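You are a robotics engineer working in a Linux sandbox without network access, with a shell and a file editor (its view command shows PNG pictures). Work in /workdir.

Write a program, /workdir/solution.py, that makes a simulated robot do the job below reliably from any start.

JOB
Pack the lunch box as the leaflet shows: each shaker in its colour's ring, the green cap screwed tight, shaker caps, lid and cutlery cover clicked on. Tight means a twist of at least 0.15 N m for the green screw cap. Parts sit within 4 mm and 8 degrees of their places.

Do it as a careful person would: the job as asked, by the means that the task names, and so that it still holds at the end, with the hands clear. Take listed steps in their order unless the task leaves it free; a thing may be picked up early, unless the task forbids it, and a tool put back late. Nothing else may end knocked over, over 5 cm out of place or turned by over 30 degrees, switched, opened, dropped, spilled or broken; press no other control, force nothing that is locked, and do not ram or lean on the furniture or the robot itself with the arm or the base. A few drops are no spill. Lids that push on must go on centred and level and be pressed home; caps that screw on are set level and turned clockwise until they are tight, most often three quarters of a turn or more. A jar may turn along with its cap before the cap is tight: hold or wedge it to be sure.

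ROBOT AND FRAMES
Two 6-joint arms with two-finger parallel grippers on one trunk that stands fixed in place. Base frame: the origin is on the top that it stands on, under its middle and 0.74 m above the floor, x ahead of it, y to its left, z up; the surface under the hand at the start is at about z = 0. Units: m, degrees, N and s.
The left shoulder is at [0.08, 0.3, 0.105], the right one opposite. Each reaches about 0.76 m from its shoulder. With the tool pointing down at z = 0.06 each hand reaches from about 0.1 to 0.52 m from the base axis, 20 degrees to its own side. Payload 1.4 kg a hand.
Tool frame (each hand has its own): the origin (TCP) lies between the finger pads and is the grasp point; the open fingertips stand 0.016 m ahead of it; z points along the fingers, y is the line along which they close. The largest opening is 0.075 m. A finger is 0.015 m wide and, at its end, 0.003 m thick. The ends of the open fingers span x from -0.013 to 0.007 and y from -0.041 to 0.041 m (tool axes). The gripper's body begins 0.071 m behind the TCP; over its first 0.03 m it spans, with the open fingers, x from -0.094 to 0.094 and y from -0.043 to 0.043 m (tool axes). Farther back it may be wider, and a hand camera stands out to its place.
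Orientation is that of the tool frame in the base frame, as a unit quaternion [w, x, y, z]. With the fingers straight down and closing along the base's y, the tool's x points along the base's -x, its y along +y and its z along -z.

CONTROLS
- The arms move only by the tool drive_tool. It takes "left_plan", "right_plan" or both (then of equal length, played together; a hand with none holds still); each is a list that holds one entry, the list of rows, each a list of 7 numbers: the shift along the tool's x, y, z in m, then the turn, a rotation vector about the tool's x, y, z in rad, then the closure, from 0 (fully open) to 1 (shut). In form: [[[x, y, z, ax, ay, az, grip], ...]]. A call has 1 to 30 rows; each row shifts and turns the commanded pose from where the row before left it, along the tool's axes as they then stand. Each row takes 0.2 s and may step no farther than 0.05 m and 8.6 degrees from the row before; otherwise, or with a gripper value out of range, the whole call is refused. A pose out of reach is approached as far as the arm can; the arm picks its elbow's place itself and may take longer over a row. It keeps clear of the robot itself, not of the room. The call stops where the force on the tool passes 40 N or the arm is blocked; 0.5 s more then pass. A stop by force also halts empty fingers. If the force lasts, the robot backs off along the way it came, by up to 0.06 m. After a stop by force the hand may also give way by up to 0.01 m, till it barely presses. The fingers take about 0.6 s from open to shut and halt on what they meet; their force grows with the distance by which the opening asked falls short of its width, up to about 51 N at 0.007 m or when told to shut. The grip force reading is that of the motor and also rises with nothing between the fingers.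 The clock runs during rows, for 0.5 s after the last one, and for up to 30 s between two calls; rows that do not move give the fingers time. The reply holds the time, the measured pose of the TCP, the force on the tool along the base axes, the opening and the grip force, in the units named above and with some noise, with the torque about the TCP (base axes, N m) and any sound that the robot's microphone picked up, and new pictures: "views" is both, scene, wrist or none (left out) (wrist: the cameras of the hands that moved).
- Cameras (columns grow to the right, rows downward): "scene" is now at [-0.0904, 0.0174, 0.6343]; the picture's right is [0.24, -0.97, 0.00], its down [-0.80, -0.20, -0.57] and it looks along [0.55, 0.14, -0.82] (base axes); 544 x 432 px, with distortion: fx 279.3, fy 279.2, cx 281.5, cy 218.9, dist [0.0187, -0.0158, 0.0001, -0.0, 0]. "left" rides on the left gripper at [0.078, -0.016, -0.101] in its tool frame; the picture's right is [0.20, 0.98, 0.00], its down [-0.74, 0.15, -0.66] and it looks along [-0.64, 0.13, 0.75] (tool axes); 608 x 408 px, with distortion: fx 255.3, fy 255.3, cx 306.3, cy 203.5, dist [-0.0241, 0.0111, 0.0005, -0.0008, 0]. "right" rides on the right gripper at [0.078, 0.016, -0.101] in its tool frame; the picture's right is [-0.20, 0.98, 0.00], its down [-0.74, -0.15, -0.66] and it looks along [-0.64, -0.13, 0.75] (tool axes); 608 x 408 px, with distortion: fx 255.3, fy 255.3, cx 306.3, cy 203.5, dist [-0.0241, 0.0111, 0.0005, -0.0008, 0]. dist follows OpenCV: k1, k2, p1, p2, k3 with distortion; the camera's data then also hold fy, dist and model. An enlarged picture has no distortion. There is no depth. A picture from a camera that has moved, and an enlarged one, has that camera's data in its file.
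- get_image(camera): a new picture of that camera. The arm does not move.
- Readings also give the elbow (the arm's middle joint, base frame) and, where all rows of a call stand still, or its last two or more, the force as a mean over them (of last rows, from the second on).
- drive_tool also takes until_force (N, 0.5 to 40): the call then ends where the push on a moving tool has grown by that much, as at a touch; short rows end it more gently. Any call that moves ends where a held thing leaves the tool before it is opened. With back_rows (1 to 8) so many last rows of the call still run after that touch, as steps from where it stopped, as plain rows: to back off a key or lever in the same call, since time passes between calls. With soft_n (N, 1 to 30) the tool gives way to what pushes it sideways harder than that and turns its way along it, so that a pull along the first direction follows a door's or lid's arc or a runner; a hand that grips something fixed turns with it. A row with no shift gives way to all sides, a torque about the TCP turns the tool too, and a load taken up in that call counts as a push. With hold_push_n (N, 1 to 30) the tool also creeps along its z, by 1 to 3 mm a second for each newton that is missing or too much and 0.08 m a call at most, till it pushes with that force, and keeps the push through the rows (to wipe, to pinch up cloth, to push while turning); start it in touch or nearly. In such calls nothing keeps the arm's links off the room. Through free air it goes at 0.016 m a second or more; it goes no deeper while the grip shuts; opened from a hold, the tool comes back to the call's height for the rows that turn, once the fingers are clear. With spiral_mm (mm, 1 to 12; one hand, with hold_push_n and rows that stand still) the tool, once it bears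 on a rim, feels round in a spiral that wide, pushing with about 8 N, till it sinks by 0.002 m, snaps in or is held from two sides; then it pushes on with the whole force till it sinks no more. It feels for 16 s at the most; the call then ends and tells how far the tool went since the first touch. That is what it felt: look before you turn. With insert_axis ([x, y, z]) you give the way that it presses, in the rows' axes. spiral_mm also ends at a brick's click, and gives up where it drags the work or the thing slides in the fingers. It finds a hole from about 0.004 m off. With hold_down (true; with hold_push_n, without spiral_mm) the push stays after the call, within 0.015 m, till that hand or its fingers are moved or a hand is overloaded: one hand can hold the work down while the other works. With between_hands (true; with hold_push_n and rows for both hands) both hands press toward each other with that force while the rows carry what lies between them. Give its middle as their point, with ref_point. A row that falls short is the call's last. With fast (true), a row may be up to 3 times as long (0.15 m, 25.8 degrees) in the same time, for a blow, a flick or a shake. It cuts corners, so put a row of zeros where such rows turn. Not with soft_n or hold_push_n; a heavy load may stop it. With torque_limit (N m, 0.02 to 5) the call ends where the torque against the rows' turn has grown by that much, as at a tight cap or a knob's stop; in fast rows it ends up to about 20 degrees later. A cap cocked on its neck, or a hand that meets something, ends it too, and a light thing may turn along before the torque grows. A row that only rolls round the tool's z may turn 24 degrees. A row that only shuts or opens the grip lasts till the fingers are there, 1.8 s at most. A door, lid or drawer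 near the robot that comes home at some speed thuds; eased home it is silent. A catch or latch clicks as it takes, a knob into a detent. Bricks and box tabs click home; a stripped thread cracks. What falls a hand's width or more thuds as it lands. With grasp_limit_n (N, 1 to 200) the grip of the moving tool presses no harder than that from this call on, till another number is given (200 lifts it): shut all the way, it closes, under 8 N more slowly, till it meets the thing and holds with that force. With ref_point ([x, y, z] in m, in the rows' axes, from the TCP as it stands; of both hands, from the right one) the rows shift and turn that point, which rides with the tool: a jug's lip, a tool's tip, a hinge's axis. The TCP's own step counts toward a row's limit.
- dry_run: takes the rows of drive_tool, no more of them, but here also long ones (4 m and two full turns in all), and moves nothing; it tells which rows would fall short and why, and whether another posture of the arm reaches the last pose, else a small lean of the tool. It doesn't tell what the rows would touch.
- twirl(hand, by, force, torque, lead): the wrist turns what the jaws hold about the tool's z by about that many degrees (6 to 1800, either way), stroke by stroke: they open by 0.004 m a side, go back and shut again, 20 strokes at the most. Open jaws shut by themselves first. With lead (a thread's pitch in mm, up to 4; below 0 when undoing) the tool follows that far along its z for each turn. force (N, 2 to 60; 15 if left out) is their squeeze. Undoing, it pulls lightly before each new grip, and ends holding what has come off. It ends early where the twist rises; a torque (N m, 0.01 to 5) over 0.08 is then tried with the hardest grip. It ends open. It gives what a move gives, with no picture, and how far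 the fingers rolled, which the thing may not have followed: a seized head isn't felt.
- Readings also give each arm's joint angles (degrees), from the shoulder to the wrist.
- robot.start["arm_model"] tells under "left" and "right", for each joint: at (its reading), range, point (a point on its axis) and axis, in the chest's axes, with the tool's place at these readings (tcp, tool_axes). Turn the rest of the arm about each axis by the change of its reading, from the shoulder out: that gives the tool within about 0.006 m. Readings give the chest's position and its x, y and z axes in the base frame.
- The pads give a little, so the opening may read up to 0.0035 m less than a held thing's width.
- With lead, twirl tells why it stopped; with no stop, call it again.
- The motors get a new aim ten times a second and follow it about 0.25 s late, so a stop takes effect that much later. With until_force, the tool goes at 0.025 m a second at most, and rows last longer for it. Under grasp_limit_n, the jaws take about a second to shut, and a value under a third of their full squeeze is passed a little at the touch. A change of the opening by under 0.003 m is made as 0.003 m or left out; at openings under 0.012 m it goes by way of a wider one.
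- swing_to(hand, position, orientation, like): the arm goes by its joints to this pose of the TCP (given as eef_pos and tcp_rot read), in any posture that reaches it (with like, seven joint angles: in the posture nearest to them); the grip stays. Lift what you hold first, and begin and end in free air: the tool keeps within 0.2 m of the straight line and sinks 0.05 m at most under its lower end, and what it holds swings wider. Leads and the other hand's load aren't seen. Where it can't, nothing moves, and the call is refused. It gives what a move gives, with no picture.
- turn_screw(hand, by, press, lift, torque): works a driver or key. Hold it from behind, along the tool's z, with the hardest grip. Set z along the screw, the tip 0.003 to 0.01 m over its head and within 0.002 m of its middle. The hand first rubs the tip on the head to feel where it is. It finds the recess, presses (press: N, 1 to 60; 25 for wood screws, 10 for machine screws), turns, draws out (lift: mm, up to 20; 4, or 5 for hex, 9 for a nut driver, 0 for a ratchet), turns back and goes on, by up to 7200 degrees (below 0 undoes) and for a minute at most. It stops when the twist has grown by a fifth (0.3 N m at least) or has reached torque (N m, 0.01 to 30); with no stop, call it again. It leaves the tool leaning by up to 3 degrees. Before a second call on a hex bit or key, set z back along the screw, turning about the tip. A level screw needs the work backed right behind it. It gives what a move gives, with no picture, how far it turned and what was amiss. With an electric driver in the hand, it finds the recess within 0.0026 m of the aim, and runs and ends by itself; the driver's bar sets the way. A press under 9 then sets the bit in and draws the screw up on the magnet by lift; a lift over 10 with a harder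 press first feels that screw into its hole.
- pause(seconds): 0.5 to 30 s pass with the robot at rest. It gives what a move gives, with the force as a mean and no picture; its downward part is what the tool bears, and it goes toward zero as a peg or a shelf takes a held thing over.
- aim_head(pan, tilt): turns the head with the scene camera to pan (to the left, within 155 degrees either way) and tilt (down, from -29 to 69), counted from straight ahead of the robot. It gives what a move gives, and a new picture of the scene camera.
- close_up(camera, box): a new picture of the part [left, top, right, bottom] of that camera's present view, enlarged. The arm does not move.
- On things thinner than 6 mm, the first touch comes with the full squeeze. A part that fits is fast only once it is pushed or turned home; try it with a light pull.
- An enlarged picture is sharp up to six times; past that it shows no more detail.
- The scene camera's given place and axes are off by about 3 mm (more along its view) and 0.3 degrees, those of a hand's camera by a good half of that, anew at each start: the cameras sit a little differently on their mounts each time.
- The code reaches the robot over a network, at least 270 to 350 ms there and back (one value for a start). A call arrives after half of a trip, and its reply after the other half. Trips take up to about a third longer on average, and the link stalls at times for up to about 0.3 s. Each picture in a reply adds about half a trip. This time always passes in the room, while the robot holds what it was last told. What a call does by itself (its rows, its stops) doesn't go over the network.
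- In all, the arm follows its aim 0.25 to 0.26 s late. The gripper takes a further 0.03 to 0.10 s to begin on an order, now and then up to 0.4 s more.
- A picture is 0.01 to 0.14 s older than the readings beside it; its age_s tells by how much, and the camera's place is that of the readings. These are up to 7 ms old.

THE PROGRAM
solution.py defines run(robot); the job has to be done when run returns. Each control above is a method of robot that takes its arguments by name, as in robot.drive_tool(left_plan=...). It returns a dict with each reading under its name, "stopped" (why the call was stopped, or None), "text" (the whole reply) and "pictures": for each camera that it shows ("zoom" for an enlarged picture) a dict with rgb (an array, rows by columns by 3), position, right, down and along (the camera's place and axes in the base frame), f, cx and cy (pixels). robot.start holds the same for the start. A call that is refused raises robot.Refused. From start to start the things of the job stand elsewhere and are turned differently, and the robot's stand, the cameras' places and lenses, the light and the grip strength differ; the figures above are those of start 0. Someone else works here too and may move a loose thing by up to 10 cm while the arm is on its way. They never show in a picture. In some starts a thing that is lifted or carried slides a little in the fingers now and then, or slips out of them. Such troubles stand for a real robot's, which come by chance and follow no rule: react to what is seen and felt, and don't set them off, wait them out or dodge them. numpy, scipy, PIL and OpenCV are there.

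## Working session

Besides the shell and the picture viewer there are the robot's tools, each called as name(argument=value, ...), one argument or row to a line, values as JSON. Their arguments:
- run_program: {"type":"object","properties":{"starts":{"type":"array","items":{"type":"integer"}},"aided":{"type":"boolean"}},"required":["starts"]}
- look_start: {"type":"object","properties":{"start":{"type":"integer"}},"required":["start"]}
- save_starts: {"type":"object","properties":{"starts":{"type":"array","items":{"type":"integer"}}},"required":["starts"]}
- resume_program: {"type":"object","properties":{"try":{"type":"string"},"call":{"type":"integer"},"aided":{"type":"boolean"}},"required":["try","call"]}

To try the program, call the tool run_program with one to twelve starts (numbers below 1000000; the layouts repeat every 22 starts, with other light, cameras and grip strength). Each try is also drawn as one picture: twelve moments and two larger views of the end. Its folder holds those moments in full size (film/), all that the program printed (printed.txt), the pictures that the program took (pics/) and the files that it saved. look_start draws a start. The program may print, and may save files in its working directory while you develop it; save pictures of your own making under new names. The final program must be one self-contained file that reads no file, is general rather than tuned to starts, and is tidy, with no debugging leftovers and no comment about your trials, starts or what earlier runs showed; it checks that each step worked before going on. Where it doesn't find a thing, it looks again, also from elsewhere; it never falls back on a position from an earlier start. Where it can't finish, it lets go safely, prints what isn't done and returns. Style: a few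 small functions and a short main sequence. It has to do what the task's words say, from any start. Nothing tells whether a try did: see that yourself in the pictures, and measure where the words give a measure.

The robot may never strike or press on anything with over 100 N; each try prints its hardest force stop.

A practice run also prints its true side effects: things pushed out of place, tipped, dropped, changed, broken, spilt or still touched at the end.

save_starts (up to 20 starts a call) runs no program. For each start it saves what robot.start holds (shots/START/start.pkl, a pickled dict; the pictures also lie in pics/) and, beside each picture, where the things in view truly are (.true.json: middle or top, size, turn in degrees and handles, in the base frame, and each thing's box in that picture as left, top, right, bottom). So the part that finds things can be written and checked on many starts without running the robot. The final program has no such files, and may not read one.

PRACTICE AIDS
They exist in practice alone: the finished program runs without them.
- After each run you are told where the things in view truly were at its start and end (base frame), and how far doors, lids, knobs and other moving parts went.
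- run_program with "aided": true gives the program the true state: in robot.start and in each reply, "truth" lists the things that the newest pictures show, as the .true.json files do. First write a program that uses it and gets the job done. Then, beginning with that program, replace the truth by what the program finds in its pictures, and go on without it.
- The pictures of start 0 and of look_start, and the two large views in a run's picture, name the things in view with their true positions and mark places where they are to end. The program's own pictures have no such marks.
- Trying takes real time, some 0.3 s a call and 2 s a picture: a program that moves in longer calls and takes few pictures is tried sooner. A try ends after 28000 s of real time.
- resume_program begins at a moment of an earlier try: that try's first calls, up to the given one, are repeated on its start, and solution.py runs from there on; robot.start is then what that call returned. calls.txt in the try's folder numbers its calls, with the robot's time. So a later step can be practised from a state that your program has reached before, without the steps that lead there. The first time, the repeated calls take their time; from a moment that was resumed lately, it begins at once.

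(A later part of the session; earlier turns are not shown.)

```bash
cd /workdir; cat src/d_fit.py src/e_kin.py src/f_search.py
```

```text
# ---------------------------------------------------------------- pictures and outline fitting

TINT_AXES = np.float32([[1 / 3, 1 / 3, 1 / 3], [1, -1, 0], [0, -1, 1]])


def tints(rgb):
    """Log brightness, log red over green and log blue over green: light and exposure only add to these."""
    return np.log(np.float32(rgb) + 6) @ TINT_AXES.T


class View:
    """A picture without distortion, with its camera's pose and what of the robot may hide things in it."""

    def __init__(self, picture):
        self.focal = np.array([picture['f'], picture.get('fy', picture['f'])])
        self.centre = np.array([picture['cx'], picture['cy']])
        self.lens = np.array([[self.focal[0], 0, self.centre[0]], [0, self.focal[1], self.centre[1]], [0, 0, 1]])
        self.rgb = picture['rgb']
        if picture.get('dist') is not None:
            self.rgb = cv2.undistort(self.rgb, self.lens, np.array(picture['dist'], float))
        self.size = np.array(self.rgb.shape[1::-1])
        self.smooth = cv2.GaussianBlur(np.float32(self.rgb), (0, 0), 0.7)
        axes = Rotation.from_matrix(np.c_[picture['right'], picture['down'], picture['along']])
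        self.pose = pose(1000 * np.array(picture['position']), axes.as_rotvec(degrees=True))
        self.screens, self._likeness = [], {}

    @cached_property
    def tint(self):
        """The picture's tints less that of the table, which is found as the one that explains most wood and paper."""
        whole = tints(self.smooth)
        ground = self.at_height(np.mgrid[:self.size[1]:8, :self.size[0]:8].transpose(1, 2, 0)[..., ::-1], 0)
        near = norm(ground - (250, 150, 0), axis=2) < 800
        tint = whole[::8, ::8][near | (near.mean() < 0.1)]
        guesses = np.mgrid[0.02:0.33:0.02, -0.5:-0.19:0.02].reshape(2, -1).T
        bare, paper = (cdist(guesses + offset, tint[:, 1:]) < 0.05 for offset in ((0, 0), (-0.1, 0.19)))
        best = ((bare.sum(1) + 0.8 * paper.sum(1) + 20) * np.exp(-50 * ((guesses - (0.18, -0.33)) ** 2).sum(1))).argmax()
        wood = np.r_[np.median(tint[:, 0]) + 0.3, guesses[best]]
        near = tint[(norm(tint[:, 1:] - wood[1:], axis=1) < 0.06) & (tint[:, 0] > wood[0] - 1)]
        return whole - np.float32(np.median(near, 0) if len(near) > 100 else wood)

    def likeness(self, colour):
        """A picture of how well each pixel matches a colour, from 0 to 100."""
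        if colour not in self._likeness:
            tint, spread = np.float32(COLOURS[colour])
            off = cv2.transform(np.square((self.tint - tint) / spread), np.ones((1, 3)))
            self._likeness[colour] = np.int16(100 / (1 + (off / 6) ** 3))
        return self._likeness[colour]

    def shows(self, colour, points):
        """How well the picture matches a colour at rows of points, from 0 to 1; -1 outside the picture."""
        local = cv2.transform(np.float32(points), self.lens @ inv(self.pose)[:3])
        depth = np.maximum(local[..., 2], 1e-3)
        found = cv2.remap(self.likeness(colour), local[..., 0] / depth, local[..., 1] / depth, cv2.INTER_NEAREST, borderValue=-100)
        return found / np.float32(100)

    @property
    def eye(self):
        return self.pose[:3, 3]

    def pixels(self, points):
        local = carried(inv(self.pose), points)
        return local[..., :2] / np.maximum(local[..., 2:], 1e-3) * self.focal + self.centre

    def rays(self, pixels):
        flat = (np.asarray(pixels, float) - self.centre) / self.focal
        rays = np.concatenate([flat, np.ones_like(flat[..., :1])], -1) @ self.pose[:3, :3].T
        return rays / norm(rays, axis=-1, keepdims=True)

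    def at_height(self, pixels, z):
        rays = self.rays(pixels)
        return self.eye + rays * (z - self.eye[2]) / np.minimum(rays[..., 2:], -1e-3)

    def inside(self, pixels, margin=4):
        return ((pixels > margin) & (pixels < self.size - 1 - margin)).all(-1)

    def crop(self, points):
        """The box in the picture to enlarge for these points."""
        pixels = np.clip(self.pixels(points), 0, self.size)
        half = self.size * np.clip((np.ptp(pixels, axis=0) + 24) / self.size, 1 / 6, 1).max() / 2
        middle = np.clip((pixels.min(0) + pixels.max(0)) / 2, half, self.size - half)
        return [int(edge) for edge in np.r_[middle - half, middle + half]]

    def sample(self, pixels):
        pixels = np.float32(pixels)
        return cv2.remap(self.smooth, pixels[..., 0], pixels[..., 1], cv2.INTER_LINEAR, borderMode=cv2.BORDER_REPLICATE)


class Outline:
    """The points on a body's edges that a view should show, and the change of colour expected across each."""

    def __init__(self, view, solids, at, others=(), most=500):
        self.view = view
        points, along = self._edge_points(solids, at, most)
        pixels = view.pixels(carried(at, points))
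        across = (view.pixels(carried(at, points + 0.1 * along)) - pixels)[:, ::-1] * (1, -1)
        across /= norm(across, axis=1, keepdims=True) + 1e-9
        depth = norm(carried(at, points) - view.eye, axis=1)
        gap = np.maximum(1.5, 0.4 * view.focal[0] / depth)[:, None]
        rays = view.rays(np.r_[pixels - gap * across, pixels, pixels + gap * across])
        traced = cast([(solids, at), *others, *view.screens], view.eye, rays)
        reach, colour, normal = (np.array(np.split(part, 3)) for part in traced)
        reach = np.minimum(reach, 1e4)
        seam = (colour[0] == colour[2]) & ((normal[0] * normal[2]).sum(1) > 0.95) & (abs(reach[0] - reach[2]) < 4)
        keep = (reach[1] > depth - 1.5) & ~seam & (colour != 'robot').all(0)
        self.points, self.across, self.origin = points[keep], across[keep], pixels[keep]
        self.change = np.array([np.subtract(COLOURS[b][0], COLOURS[a][0]) for a, b in colour[::2, keep].T]).reshape(-1, 3)
        self.change[:, 0] = np.sign(self.change[:, 0]) * np.maximum(abs(self.change[:, 0]) - 0.7, 0) / 2
        self.coloured = norm(self.change, axis=1) > 0.1

    def _edge_points(self, solids, at, most):
        view, eye = self.view, carried(inv(at), self.view.eye)
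        start, end, first, second = np.concatenate([solid.edges for solid in solids]).transpose(1, 0, 2)
        horizon = ((start - eye) * first).sum(1) * ((start - eye) * second).sum(1) < 0
        keep = horizon | ((first * second).sum(1) < 0.8)
        start, way = start[keep], (end - start)[keep]
        length = np.r_[0, norm(way, axis=1).cumsum()]
        mark = np.linspace(0, length[-1], 8 * most + 2)[1:-1]
        edge = np.searchsorted(length, mark) - 1
        along = way[edge] / norm(way[edge], axis=1, keepdims=True)
        points = start[edge] + along * (mark - length[edge])[:, None]
        shown = np.flatnonzero(view.inside(view.pixels(carried(at, points))))
        apart = 2.5 * norm(eye) / view.focal[0] / (mark[1] - mark[0])
        shown = shown[::int(max(len(shown) / most, apart, 0.5) + 0.5)]
        return points[shown], along[shown]

    def search(self, span):
        """Looks across each edge point. Gives the offsets (pixels) and strengths of the likely edges there."""
        pitch = max(1.0, span / 16)
        steps = np.arange(-np.ceil(span / pitch) - 4, np.ceil(span / pitch) + 5) * pitch
        line = self.origin[:, None] + steps[:, None] * self.across[:, None]
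        side = self.across[:, None, ::-1] * (1.2, -1.2)
        colours = (self.view.sample(line) + self.view.sample(line + side) + self.view.sample(line - side)) / 3
        profile = tints(colours)
        slope, contrast = (norm(values[:, 4:-2] - values[:, 2:-4], axis=2) for values in (colours, profile))
        before, peak, after = slope[:, :-2], slope[:, 1:-1], slope[:, 2:]
        offset = steps[4:-4] + pitch * np.clip((after - before) / (2 * (2 * peak - before - after) + 1e-6), -0.5, 0.5)
        strength = ((peak >= before) & (peak > after)) * (1 - 1 / (1 + (contrast[:, 1:-1] / 0.07) ** 2))
        step = (profile[:, 6:-2] + profile[:, 7:-1] - profile[:, 2:-6] - profile[:, 1:-7]) / 2
        match = np.einsum('psc,pc->ps', step, self.change) / ((self.change ** 2).sum(1, keepdims=True) + 1e-6)
        return offset, strength * np.where(self.coloured[:, None], np.clip(2.5 * match - 0.2, 0.03, 1), 0.5)

    def misses(self, at):
        """How far each point lies across its edge from where the search began, and how that goes with the pose."""
        tried = [at] + [at @ pose(d[:3], d[3:]) for d in 0.01 * np.eye(6)]
        across = ((self.view.pixels([carried(t, self.points) for t in tried]) - self.origin) * self.across).sum(2)
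        return across[0], (across[1:] - across[0]).T / 0.01


class Fit:
    """Fits a body's pose to its edges in some views.

    `loose` says how far the body may have shifted and turned from the guess, about the pose `pivot` if one is
    given, and `span` how far to look for edges. `score` is the share of colour edges that the pictures bear out,
    `doubt` what is left uncertain."""

    def __init__(self, views, solids, guess, loose, span, others=(), pivot=None, most=500):
        self.guess, self.pose = guess, guess
        self.score, self.count, self.doubt = 0.0, 0, np.maximum(loose, 1e-3)
        lever = np.eye(4) if pivot is None else inv(pivot) @ guess
        seen = np.array([twist(lever @ pose(d[:3], d[3:]) @ inv(lever)) for d in 0.01 * np.eye(6)]) / 0.01 / self.doubt
        self.prior = seen @ seen.T
        for wide in (span, span / 2.5, span / 8):
            self.outlines = [Outline(view, solids, self.pose, others, most) for view in views]
            self.outlines = [outline for outline in self.outlines if len(outline.points) > 5]
            if not self.outlines:
                return
            scales = [self._scale(outline) for outline in self.outlines]
            found = [outline.search(max(wide * s, 4)) for outline, s in zip(self.outlines, scales)]
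            for window in wide * np.array([0.6, 0.4, 0.28, 0.2]):
                self._step(found, scales, window, wide == span)
        self._rate(found, scales)

    def _scale(self, outline):
        """Pixels to the millimetre."""
        return outline.view.focal[0] / np.median(norm(carried(self.pose, outline.points) - outline.view.eye, axis=1))

    def _step(self, found, scales, within, coarse):
        weight = self.prior
        pull = -weight @ twist(inv(self.guess) @ self.pose)
        for outline, (offset, strength), scale in zip(self.outlines, found, scales):
            now, slope = outline.misses(self.pose)
            miss, window = offset - now[:, None], max(within * scale, 0.9)
            belief = strength * np.exp(-0.5 * (miss / window) ** 2)
            belief *= np.where(outline.coloured, 1, 0.3 if coarse else 1)[:, None] / (belief.sum(1, keepdims=True) + 0.15)
            trust = min(30 / len(now), 1) / max(min(window, 2.5), 0.25 * scale) ** 2
            weight = weight + trust * slope.T @ (slope * belief.sum(1, keepdims=True))
            pull = pull + trust * slope.T @ (belief * miss).sum(1)
        step = np.linalg.solve(weight, pull)
        self.pose, self.doubt = self.pose @ pose(step[:3], step[3:]), np.sqrt(np.diag(inv(weight)))

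    def _rate(self, found, scales):
        borne, coloured = [], []
        for outline, (offset, strength), scale in zip(self.outlines, found, scales):
            close = abs(offset - outline.misses(self.pose)[0][:, None]) < max(1.3, 0.7 * scale)
            borne.append(np.minimum((strength * close).max(1) / 0.4, 1))
            coloured.append(outline.coloured)
        borne, coloured = np.concatenate(borne), np.concatenate(coloured)
        self.count = len(borne)
        self.score = np.average(borne, weights=np.where(coloured, 1, 0.15))
# ---------------------------------------------------------------- kinematics

SIDE = {'left': 1, 'right': -1}
LOWEST = np.array([-148, -88, 20, -88, 2, -118])
HIGHEST = np.array([173, 118, 175, 88, 178, 118])
DOWN, HEAD = turn(y=180), (-160, 0, 640, 1)
UPPER_ARM, FOREARM, WRIST_DROP, TOOL = 264.0, (245.0, 60.0), 74.0, (44.0, 0.0, 166.3)


def foot(hand):
    """Where an arm's first axis stands, at the height of the shoulder."""
    return np.array([60.0, 300.0 * SIDE[hand], 105.0])


def links(hand, joints):
    """The poses of shoulder, elbow, wrist, hand and tool."""
    side = SIDE[hand]
    shoulder = pose(foot(hand), (0, 0, -side * joints[0])) @ pose((20, 0, 0), (0, joints[1], 0))
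    elbow = shoulder @ pose((0, 0, UPPER_ARM), (0, joints[2] - 90, 0))
    wrist = elbow @ pose((FOREARM[0], 0, FOREARM[1]), (0, joints[3] - 90, 0))
    palm = wrist @ pose((0, 0, -WRIST_DROP), (side * (joints[4] - 90), 0, 0)) @ turn(z=side * joints[5]) @ DOWN
    return shoulder, elbow, wrist, palm, palm @ pose(TOOL)


def tool_at(hand, joints):
    return links(hand, joints)[-1]


def joints_for(hand, tool):
    """The joint angles for a tool pose; beyond the arm's length the elbow comes out below its range."""
    side = SIDE[hand]
    palm = carried(tool, np.negative(TOOL)) - foot(hand)
    yaw = heading(palm)
    axes = turn(z=-yaw) @ tool @ DOWN
    pitch, sway, roll = heading(axes[2::-2, 2]), -np.degrees(np.arcsin(axes[1, 2])), heading(axes[1, 1::-1])
    out = norm(palm[:2]) - 20 + WRIST_DROP * np.sin(np.radians(pitch))
    up = palm[2] + WRIST_DROP * np.cos(np.radians(pitch))
    upper, fore, span = UPPER_ARM, norm(FOREARM), np.hypot(out, up)
    shoulder = np.degrees(np.arctan2(out, up) - np.arccos(np.clip((upper ** 2 + span ** 2 - fore ** 2) / (2 * upper * span), -1, 1)))
    elbow = np.degrees(np.arccos(np.clip((span ** 2 - upper ** 2 - fore ** 2) / (2 * upper * fore), -1, 1))) + heading(FOREARM)
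    elbow -= max(span - upper - fore, 0)
    return np.array([-side * yaw, shoulder, elbow, pitch + 180 - shoulder - elbow, 90 + side * sway, side * roll])


def burden(joints):
    """The torque of the arm's own weight at each joint, in N m."""
    upper, fore, pitch = np.radians(np.cumsum(joints[1:4]) - (0, 90, 180))
    wrist = -1.6 * np.sin(pitch)
    elbow = wrist + 4.9 * np.cos(fore) + 1.45 * np.sin(fore)
    return np.array([0, elbow + 8.1 * np.sin(upper), elbow, wrist, 0.63 * np.cos(np.radians(joints[4])) * np.cos(pitch), 0])


# What the robot's own guard keeps the left arm from: rods, each with its two ends and how much thinner it is than a foot.
RODS = np.array([*(rod for y in (-300, 300) for rod in ((60, y, 0, 60, y, 119, 0), (60, y - 68, 38, 60, y + 68, 38, 14))),
                 (19, 0, 40, -163, 0, 480, 33), (4, 0, 30, 4, 0, 31, 10), (60, -300, 105, 48, -254, 360, 10)])


def crowding(joints, opening):
    """How much room either arm has in a posture, before the guard keeps it from the stand or from the other arm."""
    _, _, wrist, _, tool = links('left', joints)
    balls = [(x, side * y, z) for x, y, z in ((-4, opening / 2, 5), (1, opening / 2 + 18, -60), (-69, 45, -65)) for side in (-1, 1)]
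    ways = np.r_[carried(tool, [*balls, (90, -21, -103)]), carried(wrist, [(22, 10, -26)])][:, None] - RODS[:, :3]
    rods = RODS[:, 3:6] - RODS[:, :3]
    ways -= rods * np.clip((ways * rods).sum(2) / (rods * rods).sum(1), 0, 1)[..., None]
    return ((norm(ways, axis=2) + RODS[:, 6]).min(1) - (79, 79, 80, 80, 93, 93, 79, 133)).min()


def finger(side):
    """A finger's cross-sections from tip to root, its inner face at y = 0."""
    return [block(7 - back, thick, z, z, (7 + back) / 2, side * thick / 2)[::2]
            for z, back, thick in ((16, -5, 2.5), (-16, -37, 7.5), (-54, -75, 24), (-72, -96, 24))]


FINGERS = {side: [Solid('robot', np.vstack(finger(side)[:2])), Solid('robot', np.vstack(finger(side)[1:]))] for side in (-1, 1)}
FINGERTIPS = [Solid('black', [(x, side * (37.7 + y), z) for z, back, thick in ((15.5, -3, 2), (13, -6.6, 3), (-16, -30, 7.5))
                              for x in (6.3, back) for y in (0, thick)]) for side in (-1, 1)]
PAD = np.array([(x, 0, z) for z in np.arange(15.5, -12, -1) for x in np.arange(6, max(z - 19, -13), -1)])
PALM = [Solid('robot', block(106, 92, -95, -70, -43)), Solid('robot', drum(30, -200, -95, -44))]
LIMBS = [[Solid('robot', block(80, 80, -40, 304))], [Solid('robot', block(325, 76, -38, 98, 122))],
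         [Solid('robot', block(130, 80, -105, 35, 30))]]
STAND = [*(Solid('robot', points) for y in (-300, 300) for points in (drum(42, 0, 140, 60, y), block(72, 202, 0, 6, 60, y))),
         Solid('robot', drum(55, 0, 20)), Solid('robot', np.r_[drum(28, 0, 1), drum(28, 480, 481, -125)])]


def hand_bodies(tool, opening):
    return [(PALM, tool)] + [(FINGERS[side], tool @ shift(y=side * opening / 2)) for side in (-1, 1)]


def hand_points(hand, opening):
    """Points all over a hand, and how far to keep things from each."""
    points = []
    for z in (16, 11, 5, -1, -8, -16, -28, -40, -54):
        back, thick = z - 21, np.interp(z, (-54, -16, 16), (24, 7.5, 2.5))
        for x in np.linspace(7, back, 2 + int((7 - back) / (6.5 if z > -20 else 14))):
            points += [(x, side * (opening / 2 + thick), z, max(-z / 12, 0)) for side in (-1, 1)]
    points += [(x, y * max(40, opening / 2 + 20), -72, 12) for x in (-90, -44, 3) for y in (-1, 0, 1)]
    points = np.array([*points, (89, -16 * SIDE[hand], -116, 26), (40, -8 * SIDE[hand], -122, 14), (-44, 0, -130, 38),
                       (-44, 0, -185, 45), (-44, 0, -240, 50)])
    return points[:, :3], points[:, 3]
# ---------------------------------------------------------------- finding things

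def within_reach(points):
    return (np.hypot(points[:, 0] - 60, abs(points[:, 1]) - 300) < 780) & (points[:, 0] > -130)


def vacant(bodies, points):
    """Which points lie outside the hulls of all these bodies."""
    return np.all([(carried(inv(at), points) @ solid.planes[0][:, :3].T + solid.planes[0][:, 3]).max(-1) > 4
                   for solids, at in [*bodies, (STAND, np.eye(4))] for solid in solids], 0)


def rim_match(view, kind, places, z, gap, stride=1):
    """For places (x, y, heading): how well the picture has the kind's colours inside its outline and not outside."""
    angle = np.radians(places[:, 2])
    spin, middle = np.complex64(np.exp(1j * angle))[:, None], np.complex64(places[:, :2] @ (1, 1j))[:, None]
    steps = []
    for colour, points, normals, spans in kind.rims:
        points, normals = (np.complex64(part[::stride] @ (1, 1j)) * spin for part in (points, normals))
        points += middle
        far_side = ((points - complex(*view.eye[:2])) * normals.conj()).real > 0
        heights = np.where(far_side, *np.float32(z + spans[::stride, ::-1].T))
        probes = (points + way * normals for way in (-gap, gap))
        inner, outer = (view.shows(colour, cv2.merge([probe.real, probe.imag, heights])) for probe in probes)
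        steps.append(np.where(np.minimum(inner, outer) < 0, 0.2, inner * (1 - 0.9 * outer)))
    return np.hstack(steps).mean(1)


def candidates(view, kind, z, around, radius, count, taken):
    """The best few places of a kind in one picture, each as its match and its pose."""
    stride = max(1, int(0.6 * kind.step * view.focal[0] / norm(view.eye - np.r_[around[:2], 0])))
    coloured = cv2.dilate(view.likeness(kind.rims[0][0])[::stride, ::stride], np.ones((5, 5))) > 50
    spots = view.at_height(np.argwhere(coloured)[:, ::-1] * stride, z + kind.rims[0][3].mean())
    spots[:, :2] = (spots[:, :2] / kind.step).round() * kind.step
    near = (norm(spots[:, :2] - around[:2], axis=1) < radius + kind.radius) & within_reach(spots)
    spots = np.unique(spots[near].round(2), axis=0)
    if len(spots):
        ways = spots - view.eye
        spots = spots[cast(view.screens, view.eye, ways / norm(ways, axis=1, keepdims=True))[0] > norm(ways, axis=1)]
    if not len(spots):
        return []
    middle = kind.rims[0][1].mean(0)
    headings = np.arange(0, max(kind.period, 1), np.degrees(1.4 * kind.step / norm(kind.rims[0][1] - middle, axis=1).max()))
    offsets = np.array([np.r_[-turn(z=angle)[:2, :2] @ middle, angle] for angle in headings])
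    places = (spots[:, None] * (1, 1, 0) + offsets).reshape(-1, 3)
    for stride, kept in ((4, 1500), (1, 300)):
        batches = np.array_split(places, len(places) // 20000 + 1)
        match = np.concatenate([rim_match(view, kind, batch, z, kind.step, stride) for batch in batches])
        if stride == 1:
            match *= vacant(taken, places * (1, 1, 0) + (0, 0, z + 6))
        best = np.argsort(-match)[:kept]
        places, match = places[best], match[best]
    found = []
    for value, (x, y, angle) in zip(match, places):
        if value > 0.25 and len(found) < count and all(norm(at[:2, 3] - (x, y)) > 5 * kind.step for _, at in found):
            found.append((value, pose((x, y, z), (0, 0, angle))))
    return found


def search(views, kind, z, around, radius, taken=()):
    """The likely poses of a kind of thing at a height, near a point and outside some bodies, by falling merit."""
    rough = [(value, at, view) for view in views for value, at in candidates(view, kind, z, around, radius, 4, taken)]
    fitted = []
    for _, at, view in sorted(rough, key=lambda item: -item[0])[:10]:
        for guess in (at, at @ turn(z=180)) if kind is BOX else (at,):
            loose = (2 * kind.step, 2 * kind.step, 0, 0, 0, 6 if kind.period else 0)
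            fit = Fit([view], kind.solids, guess, loose, 2 * kind.step, most=250)
            place = np.r_[fit.pose[:2, 3], heading(fit.pose[:, 0])]
            match = rim_match(view, kind, place[None], z, 1 + 0.4 * kind.step)[0]
            if norm(place[:2] - around[:2]) < radius and vacant(taken, fit.pose[:3, 3] + (0, 0, 6)):
                fitted.append((np.sqrt(match * fit.score), fit.pose))
    return sorted(fitted, key=lambda item: -item[0])
```

```bash
cd /workdir; cat src/g_arm.py src/h_scene.py
```

```text
# ---------------------------------------------------------------- arms

LAG = np.array([0.45, 0.55, 0.7, 0.8, 0.8, 0.68])
STIFFNESS = np.radians([80, 80, 80, 10, 10, 10])
ROW_UNITS = np.repeat([0.001, np.pi / 180], 3)
WIDEST, SINK = 75.0, (0, 0, -10)
# An arm's errors: shift of its foot, offsets of its joints, give of its big and small joints, pose of its tool.
USUAL_ERRORS = np.r_[np.zeros(9), 0.07, 0.5, np.zeros(6)]
ERROR_SPREAD = np.r_[8, 8, 8, 1, 1, 1, 2.5, 2.5, 2.5, 0.04, 0.2, 1.2, 1.2, 1.2, 0.2, 0.2, 0.2]


class Trouble(Exception):
    """A step did not work."""


def joint_errors(errors, joints):
    return errors[3:9] + np.repeat(errors[9:11], 3) * burden(joints)


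def true_tool(hand, errors, joints):
    return pose(errors[:3]) @ tool_at(hand, joints + joint_errors(errors, joints)) @ pose(errors[11:14], errors[14:])


class Arm:
    """One arm. `joints` are as read, `goal` is where they were last sent, and `pose` is where the tool truly is."""

    def __init__(self, robot, hand):
        self.robot, self.hand = robot, hand
        self.errors, self.lag = USUAL_ERRORS.copy(), {way: LAG.copy() for way in (-1, 1)}
        self.aim, self.sent, self.sense, self.sag = None, None, np.zeros(6), np.zeros(6)
        self.closure, self.squeeze, self.push, self.snapped, self.refused = 0.0, 200, 0, False, []
        self.read(robot.start)
        self.goal = self.joints
        self.frame = View(robot.start['pictures'][hand])
        self.mount = self.stated_mount = inv(tool_at(hand, self.joints)) @ self.frame.pose

    def read(self, reply):
        rotation = Rotation.from_quat(np.roll(reply[self.hand + '_tcp_rot'], -1)).as_rotvec(degrees=True)
        self.joints = joints_for(self.hand, pose(1000 * np.array(reply[self.hand + '_eef_pos']), rotation))
        self.opening, self.torque = 1000 * reply[self.hand + '_opening'], reply[self.hand + '_moment'][2]
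        self.clench = reply[self.hand + '_grasp_force']
        self.load = reply.get(self.hand + '_mean force', reply[self.hand + '_contact_force'])[2]
        self.snapped |= 'snap' in reply.get('text', '')

    @property
    def pose(self):
        return self.tool(self.joints)

    @property
    def gape(self):
        """How wide the fingers are open, or are about to be."""
        return max(self.opening, (1 - self.closure) * WIDEST)

    def tool(self, joints):
        return true_tool(self.hand, self.errors, joints)

    def camera(self, joints, errors):
        return true_tool(self.hand, errors, joints) @ self.mount

    def solve(self, tool):
        """The joint readings at which the tool truly has this pose."""
        joints = joints_for(self.hand, pose(-self.errors[:3]) @ tool @ pose(-self.errors[11:14], -self.errors[14:]))
        return joints - joint_errors(self.errors, joints - self.errors[3:9])

    def bodies(self):
        limbs = links(self.hand, self.joints + joint_errors(self.errors, self.joints))
        return hand_bodies(self.pose, self.opening) + [(solids, pose(self.errors[:3]) @ at) for solids, at in zip(LIMBS, limbs)]

    def regain(self):
        """Makes the commanded pose known again. It drifts with time, and jumps when either arm is stopped."""
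        self.sense, self.sag, self.push = np.zeros(6), np.zeros(6), 0
        for rise in (0, 8, 20):
            aim = np.clip(joints_for(self.hand, shift(z=rise) @ tool_at(self.hand, self.joints)), LOWEST, HIGHEST)
            tool = tool_at(self.hand, aim)
            tool[:3, 3] = tool[:3, 3].round(1)
            orientation = np.roll(Rotation.from_matrix(tool[:3, :3]).as_quat(), 1)
            try:
                self.read(self.robot.swing_to(hand=self.hand, position=list(tool[:3, 3] / 1000), orientation=list(orientation)))
            except self.robot.Refused:
                continue
            self.aim, self.goal, self.sent = aim, aim, tool
            return
        self.aim, self.goal, self.sent = self.joints, self.joints, tool_at(self.hand, self.joints)

    def _rows(self, aim):
        """The fewest rows that take the command to these joint angles. The robot takes rows to four decimals."""
        aim = np.clip(aim, LOWEST - 1.5, HIGHEST + 1.5)
        for count in range(int(abs(aim - self.aim).max() / 12) + 1, 200):
            sent, rows = self.sent, []
            for joints in np.linspace(self.aim, aim, count + 1)[1:]:
                rows.append((twist(inv(sent) @ tool_at(self.hand, joints)) * ROW_UNITS).round(4))
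                sent = sent @ pose(*np.split(rows[-1] / ROW_UNITS, 2))
            if (norm(np.reshape(rows / ROW_UNITS, (-1, 2, 3)), axis=2) < (45, 8.4)).all():
                break
        self.aim, self.sent = aim, sent
        return [[*row, self.closure] for row in rows]

    def command(self, aims):
        """Sends the command through these joint angles, and lets the arm come to rest unless it pushes.

        When a light grip settles, the robot takes that for a loss and stops; then the move is taken up again."""
        rows = [row for aim in [*aims, *[aims[-1]] * (0 if self.push else 2)] for row in self._rows(aim)]
        for first in range(0, len(rows), 30):
            reply = self.robot.drive_tool(**{self.hand + '_plan': [rows[first:first + 30]]}, grasp_limit_n=self.squeeze)
            self.read(reply)
            if 'out of reach' in reply['text']:
                self.refused.append(self.joints)
            if reply['stopped'] or 'out of reach' in reply['text']:
                meant = self.goal, self.sense, self.sag, self.push
                self.regain()
                if self.squeeze < LIGHT and self.clench > 0.7 and 'left the tool' in str(reply['stopped']):
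                    self.goal, self.sense, self.sag, self.push = meant
                    return self.command(aims[norm(np.subtract(aims, self.joints), axis=1).argmin():])
                raise Trouble(f'the {self.hand} arm was stopped: {reply["stopped"] or "out of reach"}')

    def lead(self, joints, force):
        """How far the command has to lead the soft joints for the tool to push straight down."""
        heights = np.array([tool_at(self.hand, joints + step)[2, 3] for step in np.r_[np.zeros((1, 6)), 0.01 * np.eye(6)]])
        return -force * np.degrees(heights[1:] - heights[0]) / 10 / STIFFNESS

    def follow(self, path):
        """Takes the joints along a path. The command leads each joint by what its friction holds it back."""
        if self.aim is None:
            self.regain()
        aims = []
        for joints in path:
            moved = joints - self.goal
            self.sense, self.goal = np.where(abs(moved) > 0.03, np.sign(moved), self.sense), joints
            lag = np.where(self.sense > 0, self.lag[1], self.lag[-1]) + (0, 0.055 * abs(burden(joints)[1]), 0, 0, 0, 0)
            aims.append(joints + self.sense * lag + self.sag + (self.push and self.lead(joints, self.push)))
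        self.command(aims)

    def land(self, tool, within, path, onward):
        """Brings the tool to a pose, each joint the way that it will go on, and again while it is off. Learns friction."""
        joints, self.sag = self.solve(tool), np.zeros(6)
        sense = np.where(self.solve(shift(*onward) @ tool) - joints < -0.1, -1, 1)
        for _ in range(6):
            self.follow([*path, *(joints - sense * back for back in (1.5, 1.5, 0.9, 0.5, 0.2, 0))])
            slight = np.clip(joints - self.joints, -0.3, 0.3)
            for way, lag in self.lag.items():
                self.lag[way] = np.clip(lag + 0.3 * (sense == way) * way * slight, LAG - 0.35, LAG + 0.35)
            if norm((self.pose - tool)[:3, 3] * (1, 1, 0.3)) < within:
                break
            path, self.sag = (), self.sag + 0.7 * np.clip(joints - self.joints - slight, -1.5, 1.5)

    def line(self, start, end, step):
        """The joint angles along a straight line between two poses of the tool."""
        way = twist(inv(start) @ end)
        shares = np.linspace(0, 1, int(max(norm(way[:3]), 1.5 * norm(way[3:])) / step) + 2)[1:]
        return [self.solve(start @ pose(share * way[:3], share * way[3:])) for share in shares]

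    def slide(self, tool, step=8):
        self.follow(self.line(self.tool(self.goal), tool, step))

    def settle(self, tool, soft=False):
        """Lowers the tool onto a pose, by short stages that make up for the joints' lag, or till it meets something.
        Gives how far it is left above the pose."""
        start = self.tool(self.goal)[2, 3] - tool[2, 3]
        for up in [up for up in (20, 16, 12, 8, 4) if up < start - 1] + [0, 0, 0]:
            self.slide(shift(z=up) @ tool, 8 if up == 20 else 2)
            short = self.pose[2, 3] - tool[2, 3]
            if self.load > (3.5 if soft else 4.5) and short > up + 1 or not up and short < 0.7:
                break
            self.sag = self.sag + 0.7 * np.clip(self.goal - self.joints, -1, 1)
        note('    settle', up, round(self.load, 1), twist(inv(tool) @ self.pose)[:3].round(1))
        return short

    def feel(self):
        """Feels round for the hole that a held thing stands beside, and pushes it in."""
        rows = [[[0, 0, 0, 0, 0, 0, self.closure]] * 3]
        self.read(self.robot.drive_tool(**{self.hand + '_plan': rows}, grasp_limit_n=self.squeeze, hold_push_n=10,
                                        spiral_mm=5, insert_axis=list(-self.pose[2, :3])))
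        self.regain()

    def press(self, force):
        self.push = force
        self.follow([self.goal])

    def relax(self):
        """Takes all load off what the tool touches."""
        self.sense, self.sag, self.push, self.goal = np.zeros(6), np.zeros(6), 0, self.joints
        self.follow([self.goal])

    def grip(self, opening, force=200):
        """Moves the fingers. The jolt of that can make the robot stop; then they are told once more."""
        self.closure, self.squeeze = float(np.clip(1 - opening / WIDEST, 0, 1)), force
        try:
            self.command([self.aim])
        except Trouble:
            self.command([self.aim])

    def look(self, points=None):
        """A picture from the hand's camera: all of it, or enlarged to show some points."""
        if points is None:
            view = View(self.robot.get_image(camera=self.hand)['pictures'][self.hand])
        else:
            self.frame.pose = self.camera(self.joints, self.errors)
            view = View(self.robot.close_up(camera=self.hand, box=self.frame.crop(points))['pictures']['zoom'])
        self.joints = view.joints = joints_for(self.hand, view.pose @ inv(self.stated_mount))
        view.opening = self.opening
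        return self.place(view)

    def place(self, view):
        """Gives a view of this arm its true pose, and the hand as a screen."""
        view.pose = self.camera(view.joints, self.errors)
        view.screens = hand_bodies(self.tool(view.joints), view.opening)
        return view
# ---------------------------------------------------------------- the scene

class Part:
    """A thing in the room. It rides on its carrier, a part or an arm, if it has one.

    `doubt` is how far off its place may be. One that is `adrift` has been lost and may lie on anything; `ghosts` are
    the places where it was looked for in vain."""

    def __init__(self, name, kind):
        self.name, self.kind, self.carrier, self.offset = name, kind, None, shift(z=kind.foot)
        self.found, self.adrift, self.doubt, self.ghosts = False, False, 7.0, []
        self.period, self.hold, self.origin, self.lookout, self.failures = kind.period, None, None, None, []

    @property
    def root(self):
        return self.carrier.root if isinstance(self.carrier, Part) else self

    @property
    def known(self):
        return self.root.found

    @property
    def pose(self):
        return self.offset if self.carrier is None else self.carrier.pose @ self.offset

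    @property
    def upright(self):
        """Its pose if it stood level, with the same place for the fingers."""
        lift = shift(z=np.mean(self.kind.pads))
        return level(self.pose @ lift) @ inv(lift)

    @property
    def body(self):
        return self.kind.solids, self.pose

    @property
    def hem(self):
        return carried(self.pose, self.kind.hem)

    def put(self, at, carrier=None):
        self.found, self.carrier, self.offset = True, carrier, at if carrier is None else inv(carrier.pose) @ at

    def lose(self, z=None):
        self.put(level(self.pose, z))
        self.found, self.adrift, self.doubt = False, True, 7.0

    def like(self, at):
        """Of the poses that look the same as this one, the one nearest to the part's present heading."""
        off = heading(at[:, 0]) - heading(self.pose[:, 0])
        return at @ turn(z=(wrapped(off, self.period) if self.period else 0) - off)


class Scene:
    """The robot and what it knows of the things round it."""

    def __init__(self, robot):
        self.robot = robot
        self.arms = [Arm(robot, hand) for hand in SIDE]
        self.parts = {name: Part(name, kind) for name, kind in THINGS.items()}
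        self.done, self.borders = set(), None

    def __getitem__(self, name):
        return self.parts[name]

    def bodies(self, *but):
        return [part.body for part in self.parts.values() if part.known and part not in but]

    def loose(self):
        """The things of the job that lie by themselves."""
        return [part for part in self.parts.values() if part.kind.holds and part.carrier is None]

    def stake_out(self):
        """Takes the stretch of table that the things of the job lie on as the one to work in."""
        self.borders = ConvexHull(np.concatenate([part.hem[:, :2] for part in self.loose() if part.known])).equations

    def beyond(self, points):
        return (points[..., :2] @ self.borders[:, :2].T + self.borders[:, 2]).max(-1)


def ground(scene, part, at):
    """The height of what a part would lie on at this place."""
    flat = [other.body for other in scene.parts.values() if other.known and other.kind in (TRAY, DISH, BOX, LID, COVER)]
    return max(100 - cast(flat, np.r_[at[:2, 3], 100], np.array([[0, 0, -1.0]]))[0][0], 0) if part.kind.radius < 55 else at[2, 3]


def pick_out(scene, part, views, around=(250, 0), radius=1000, surer=0.0):
    """Where some pictures show a part lying, apart from look-alikes that are known; None if they don't."""
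    colour = part.kind.solids[0].colour
    taken = [other.body for other in scene.parts.values() if other is not part and other.known
             and (other.kind.solids[0].colour == colour or other.kind is LEAFLET)]
    finds = [(merit - 0.17 * any(apart(at, ghost) < 20 for ghost in part.ghosts), at)
             for merit, at in search(views, part.kind, part.pose[2, 3], np.array(around), radius, taken)]
    merit, at = max(finds, key=lambda find: find[0], default=(0, None))
    if merit > part.kind.merit + surer:
        sight = views[0].eye - at[:3, 3]
        return part.like(shift(*sight * (ground(scene, part, at) - at[2, 3]) / sight[2]) @ at)


def orient(scene, views):
    """Takes the empty box to lie end for end, if its white and black rings show clearly better that way."""
    def merit(at):
        fits = (Fit([view], BOX.solids[1:5], at, (3, 3, 0, 0, 0, 0), 4, [(BOX.solids[:1], at)], most=150) for view in views)
        return max(fit.score * min(fit.count / 50, 1) for fit in fits)

    box = scene['box']
    if box.known and not scene.done and merit(box.pose @ turn(z=180)) > merit(box.pose) + 0.3:
        box.put(box.pose @ turn(z=180))


def head_view(scene, pan, crops):
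    """Enlarged pictures from the head at this pan. `crops` gives their boxes for the whole picture."""
    whole = View(scene.robot.aim_head(pan=pan, tilt=58)['pictures']['scene'])
    views = [View(scene.robot.close_up(camera='scene', box=box)['pictures']['zoom']) for box in crops(whole)]
    for view in views:
        view.screens = [body for arm in scene.arms for body in arm.bodies()]
    return views


def halves(view):
    boxes = (np.tile(view.centre, 2) + view.focal[0] * np.array([-0.35, y - 0.28, 0.35, y + 0.28]) for y in (-0.24, 0.24))
    return [[int(edge) for edge in box] for box in boxes]


def survey(scene, parts, postures):
    """Looks the table over from the head for these parts, with the arms out of the way in some postures."""
    views, leaflet = [], scene['leaflet']
    for posture in postures:
        for arm in scene.arms:
            stow(scene, arm, posture)
        views += [view for pan in (-70, -42, -14, 70, 42, 14) for view in head_view(scene, pan, halves)]
    arms = [view.screens for view in views]
    for part in parts:
        for view, screens in zip(views, arms):
            view.screens = screens + [leaflet.body] * leaflet.known
        if part.name == 'rack':
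            for _, at in search(views, RACKED, 0, np.zeros(2), 1200)[:1]:
                part.put(at)
                scene['long divider'].put(at @ shift(0, 22, 6))
                scene['short divider'].put(at @ shift(0, -22, 6))
        elif part.name == 'rest':
            if scene['fork'].known:
                part.put(level(scene['fork'].pose, 0) @ shift(y=26.5))
        else:
            for zone in [(part.pose[:2, 3], 150, 0.15)] * part.adrift + [()]:
                if not part.known and (at := pick_out(scene, part, views, *zone)) is not None:
                    part.put(at)
    orient(scene, views)
```

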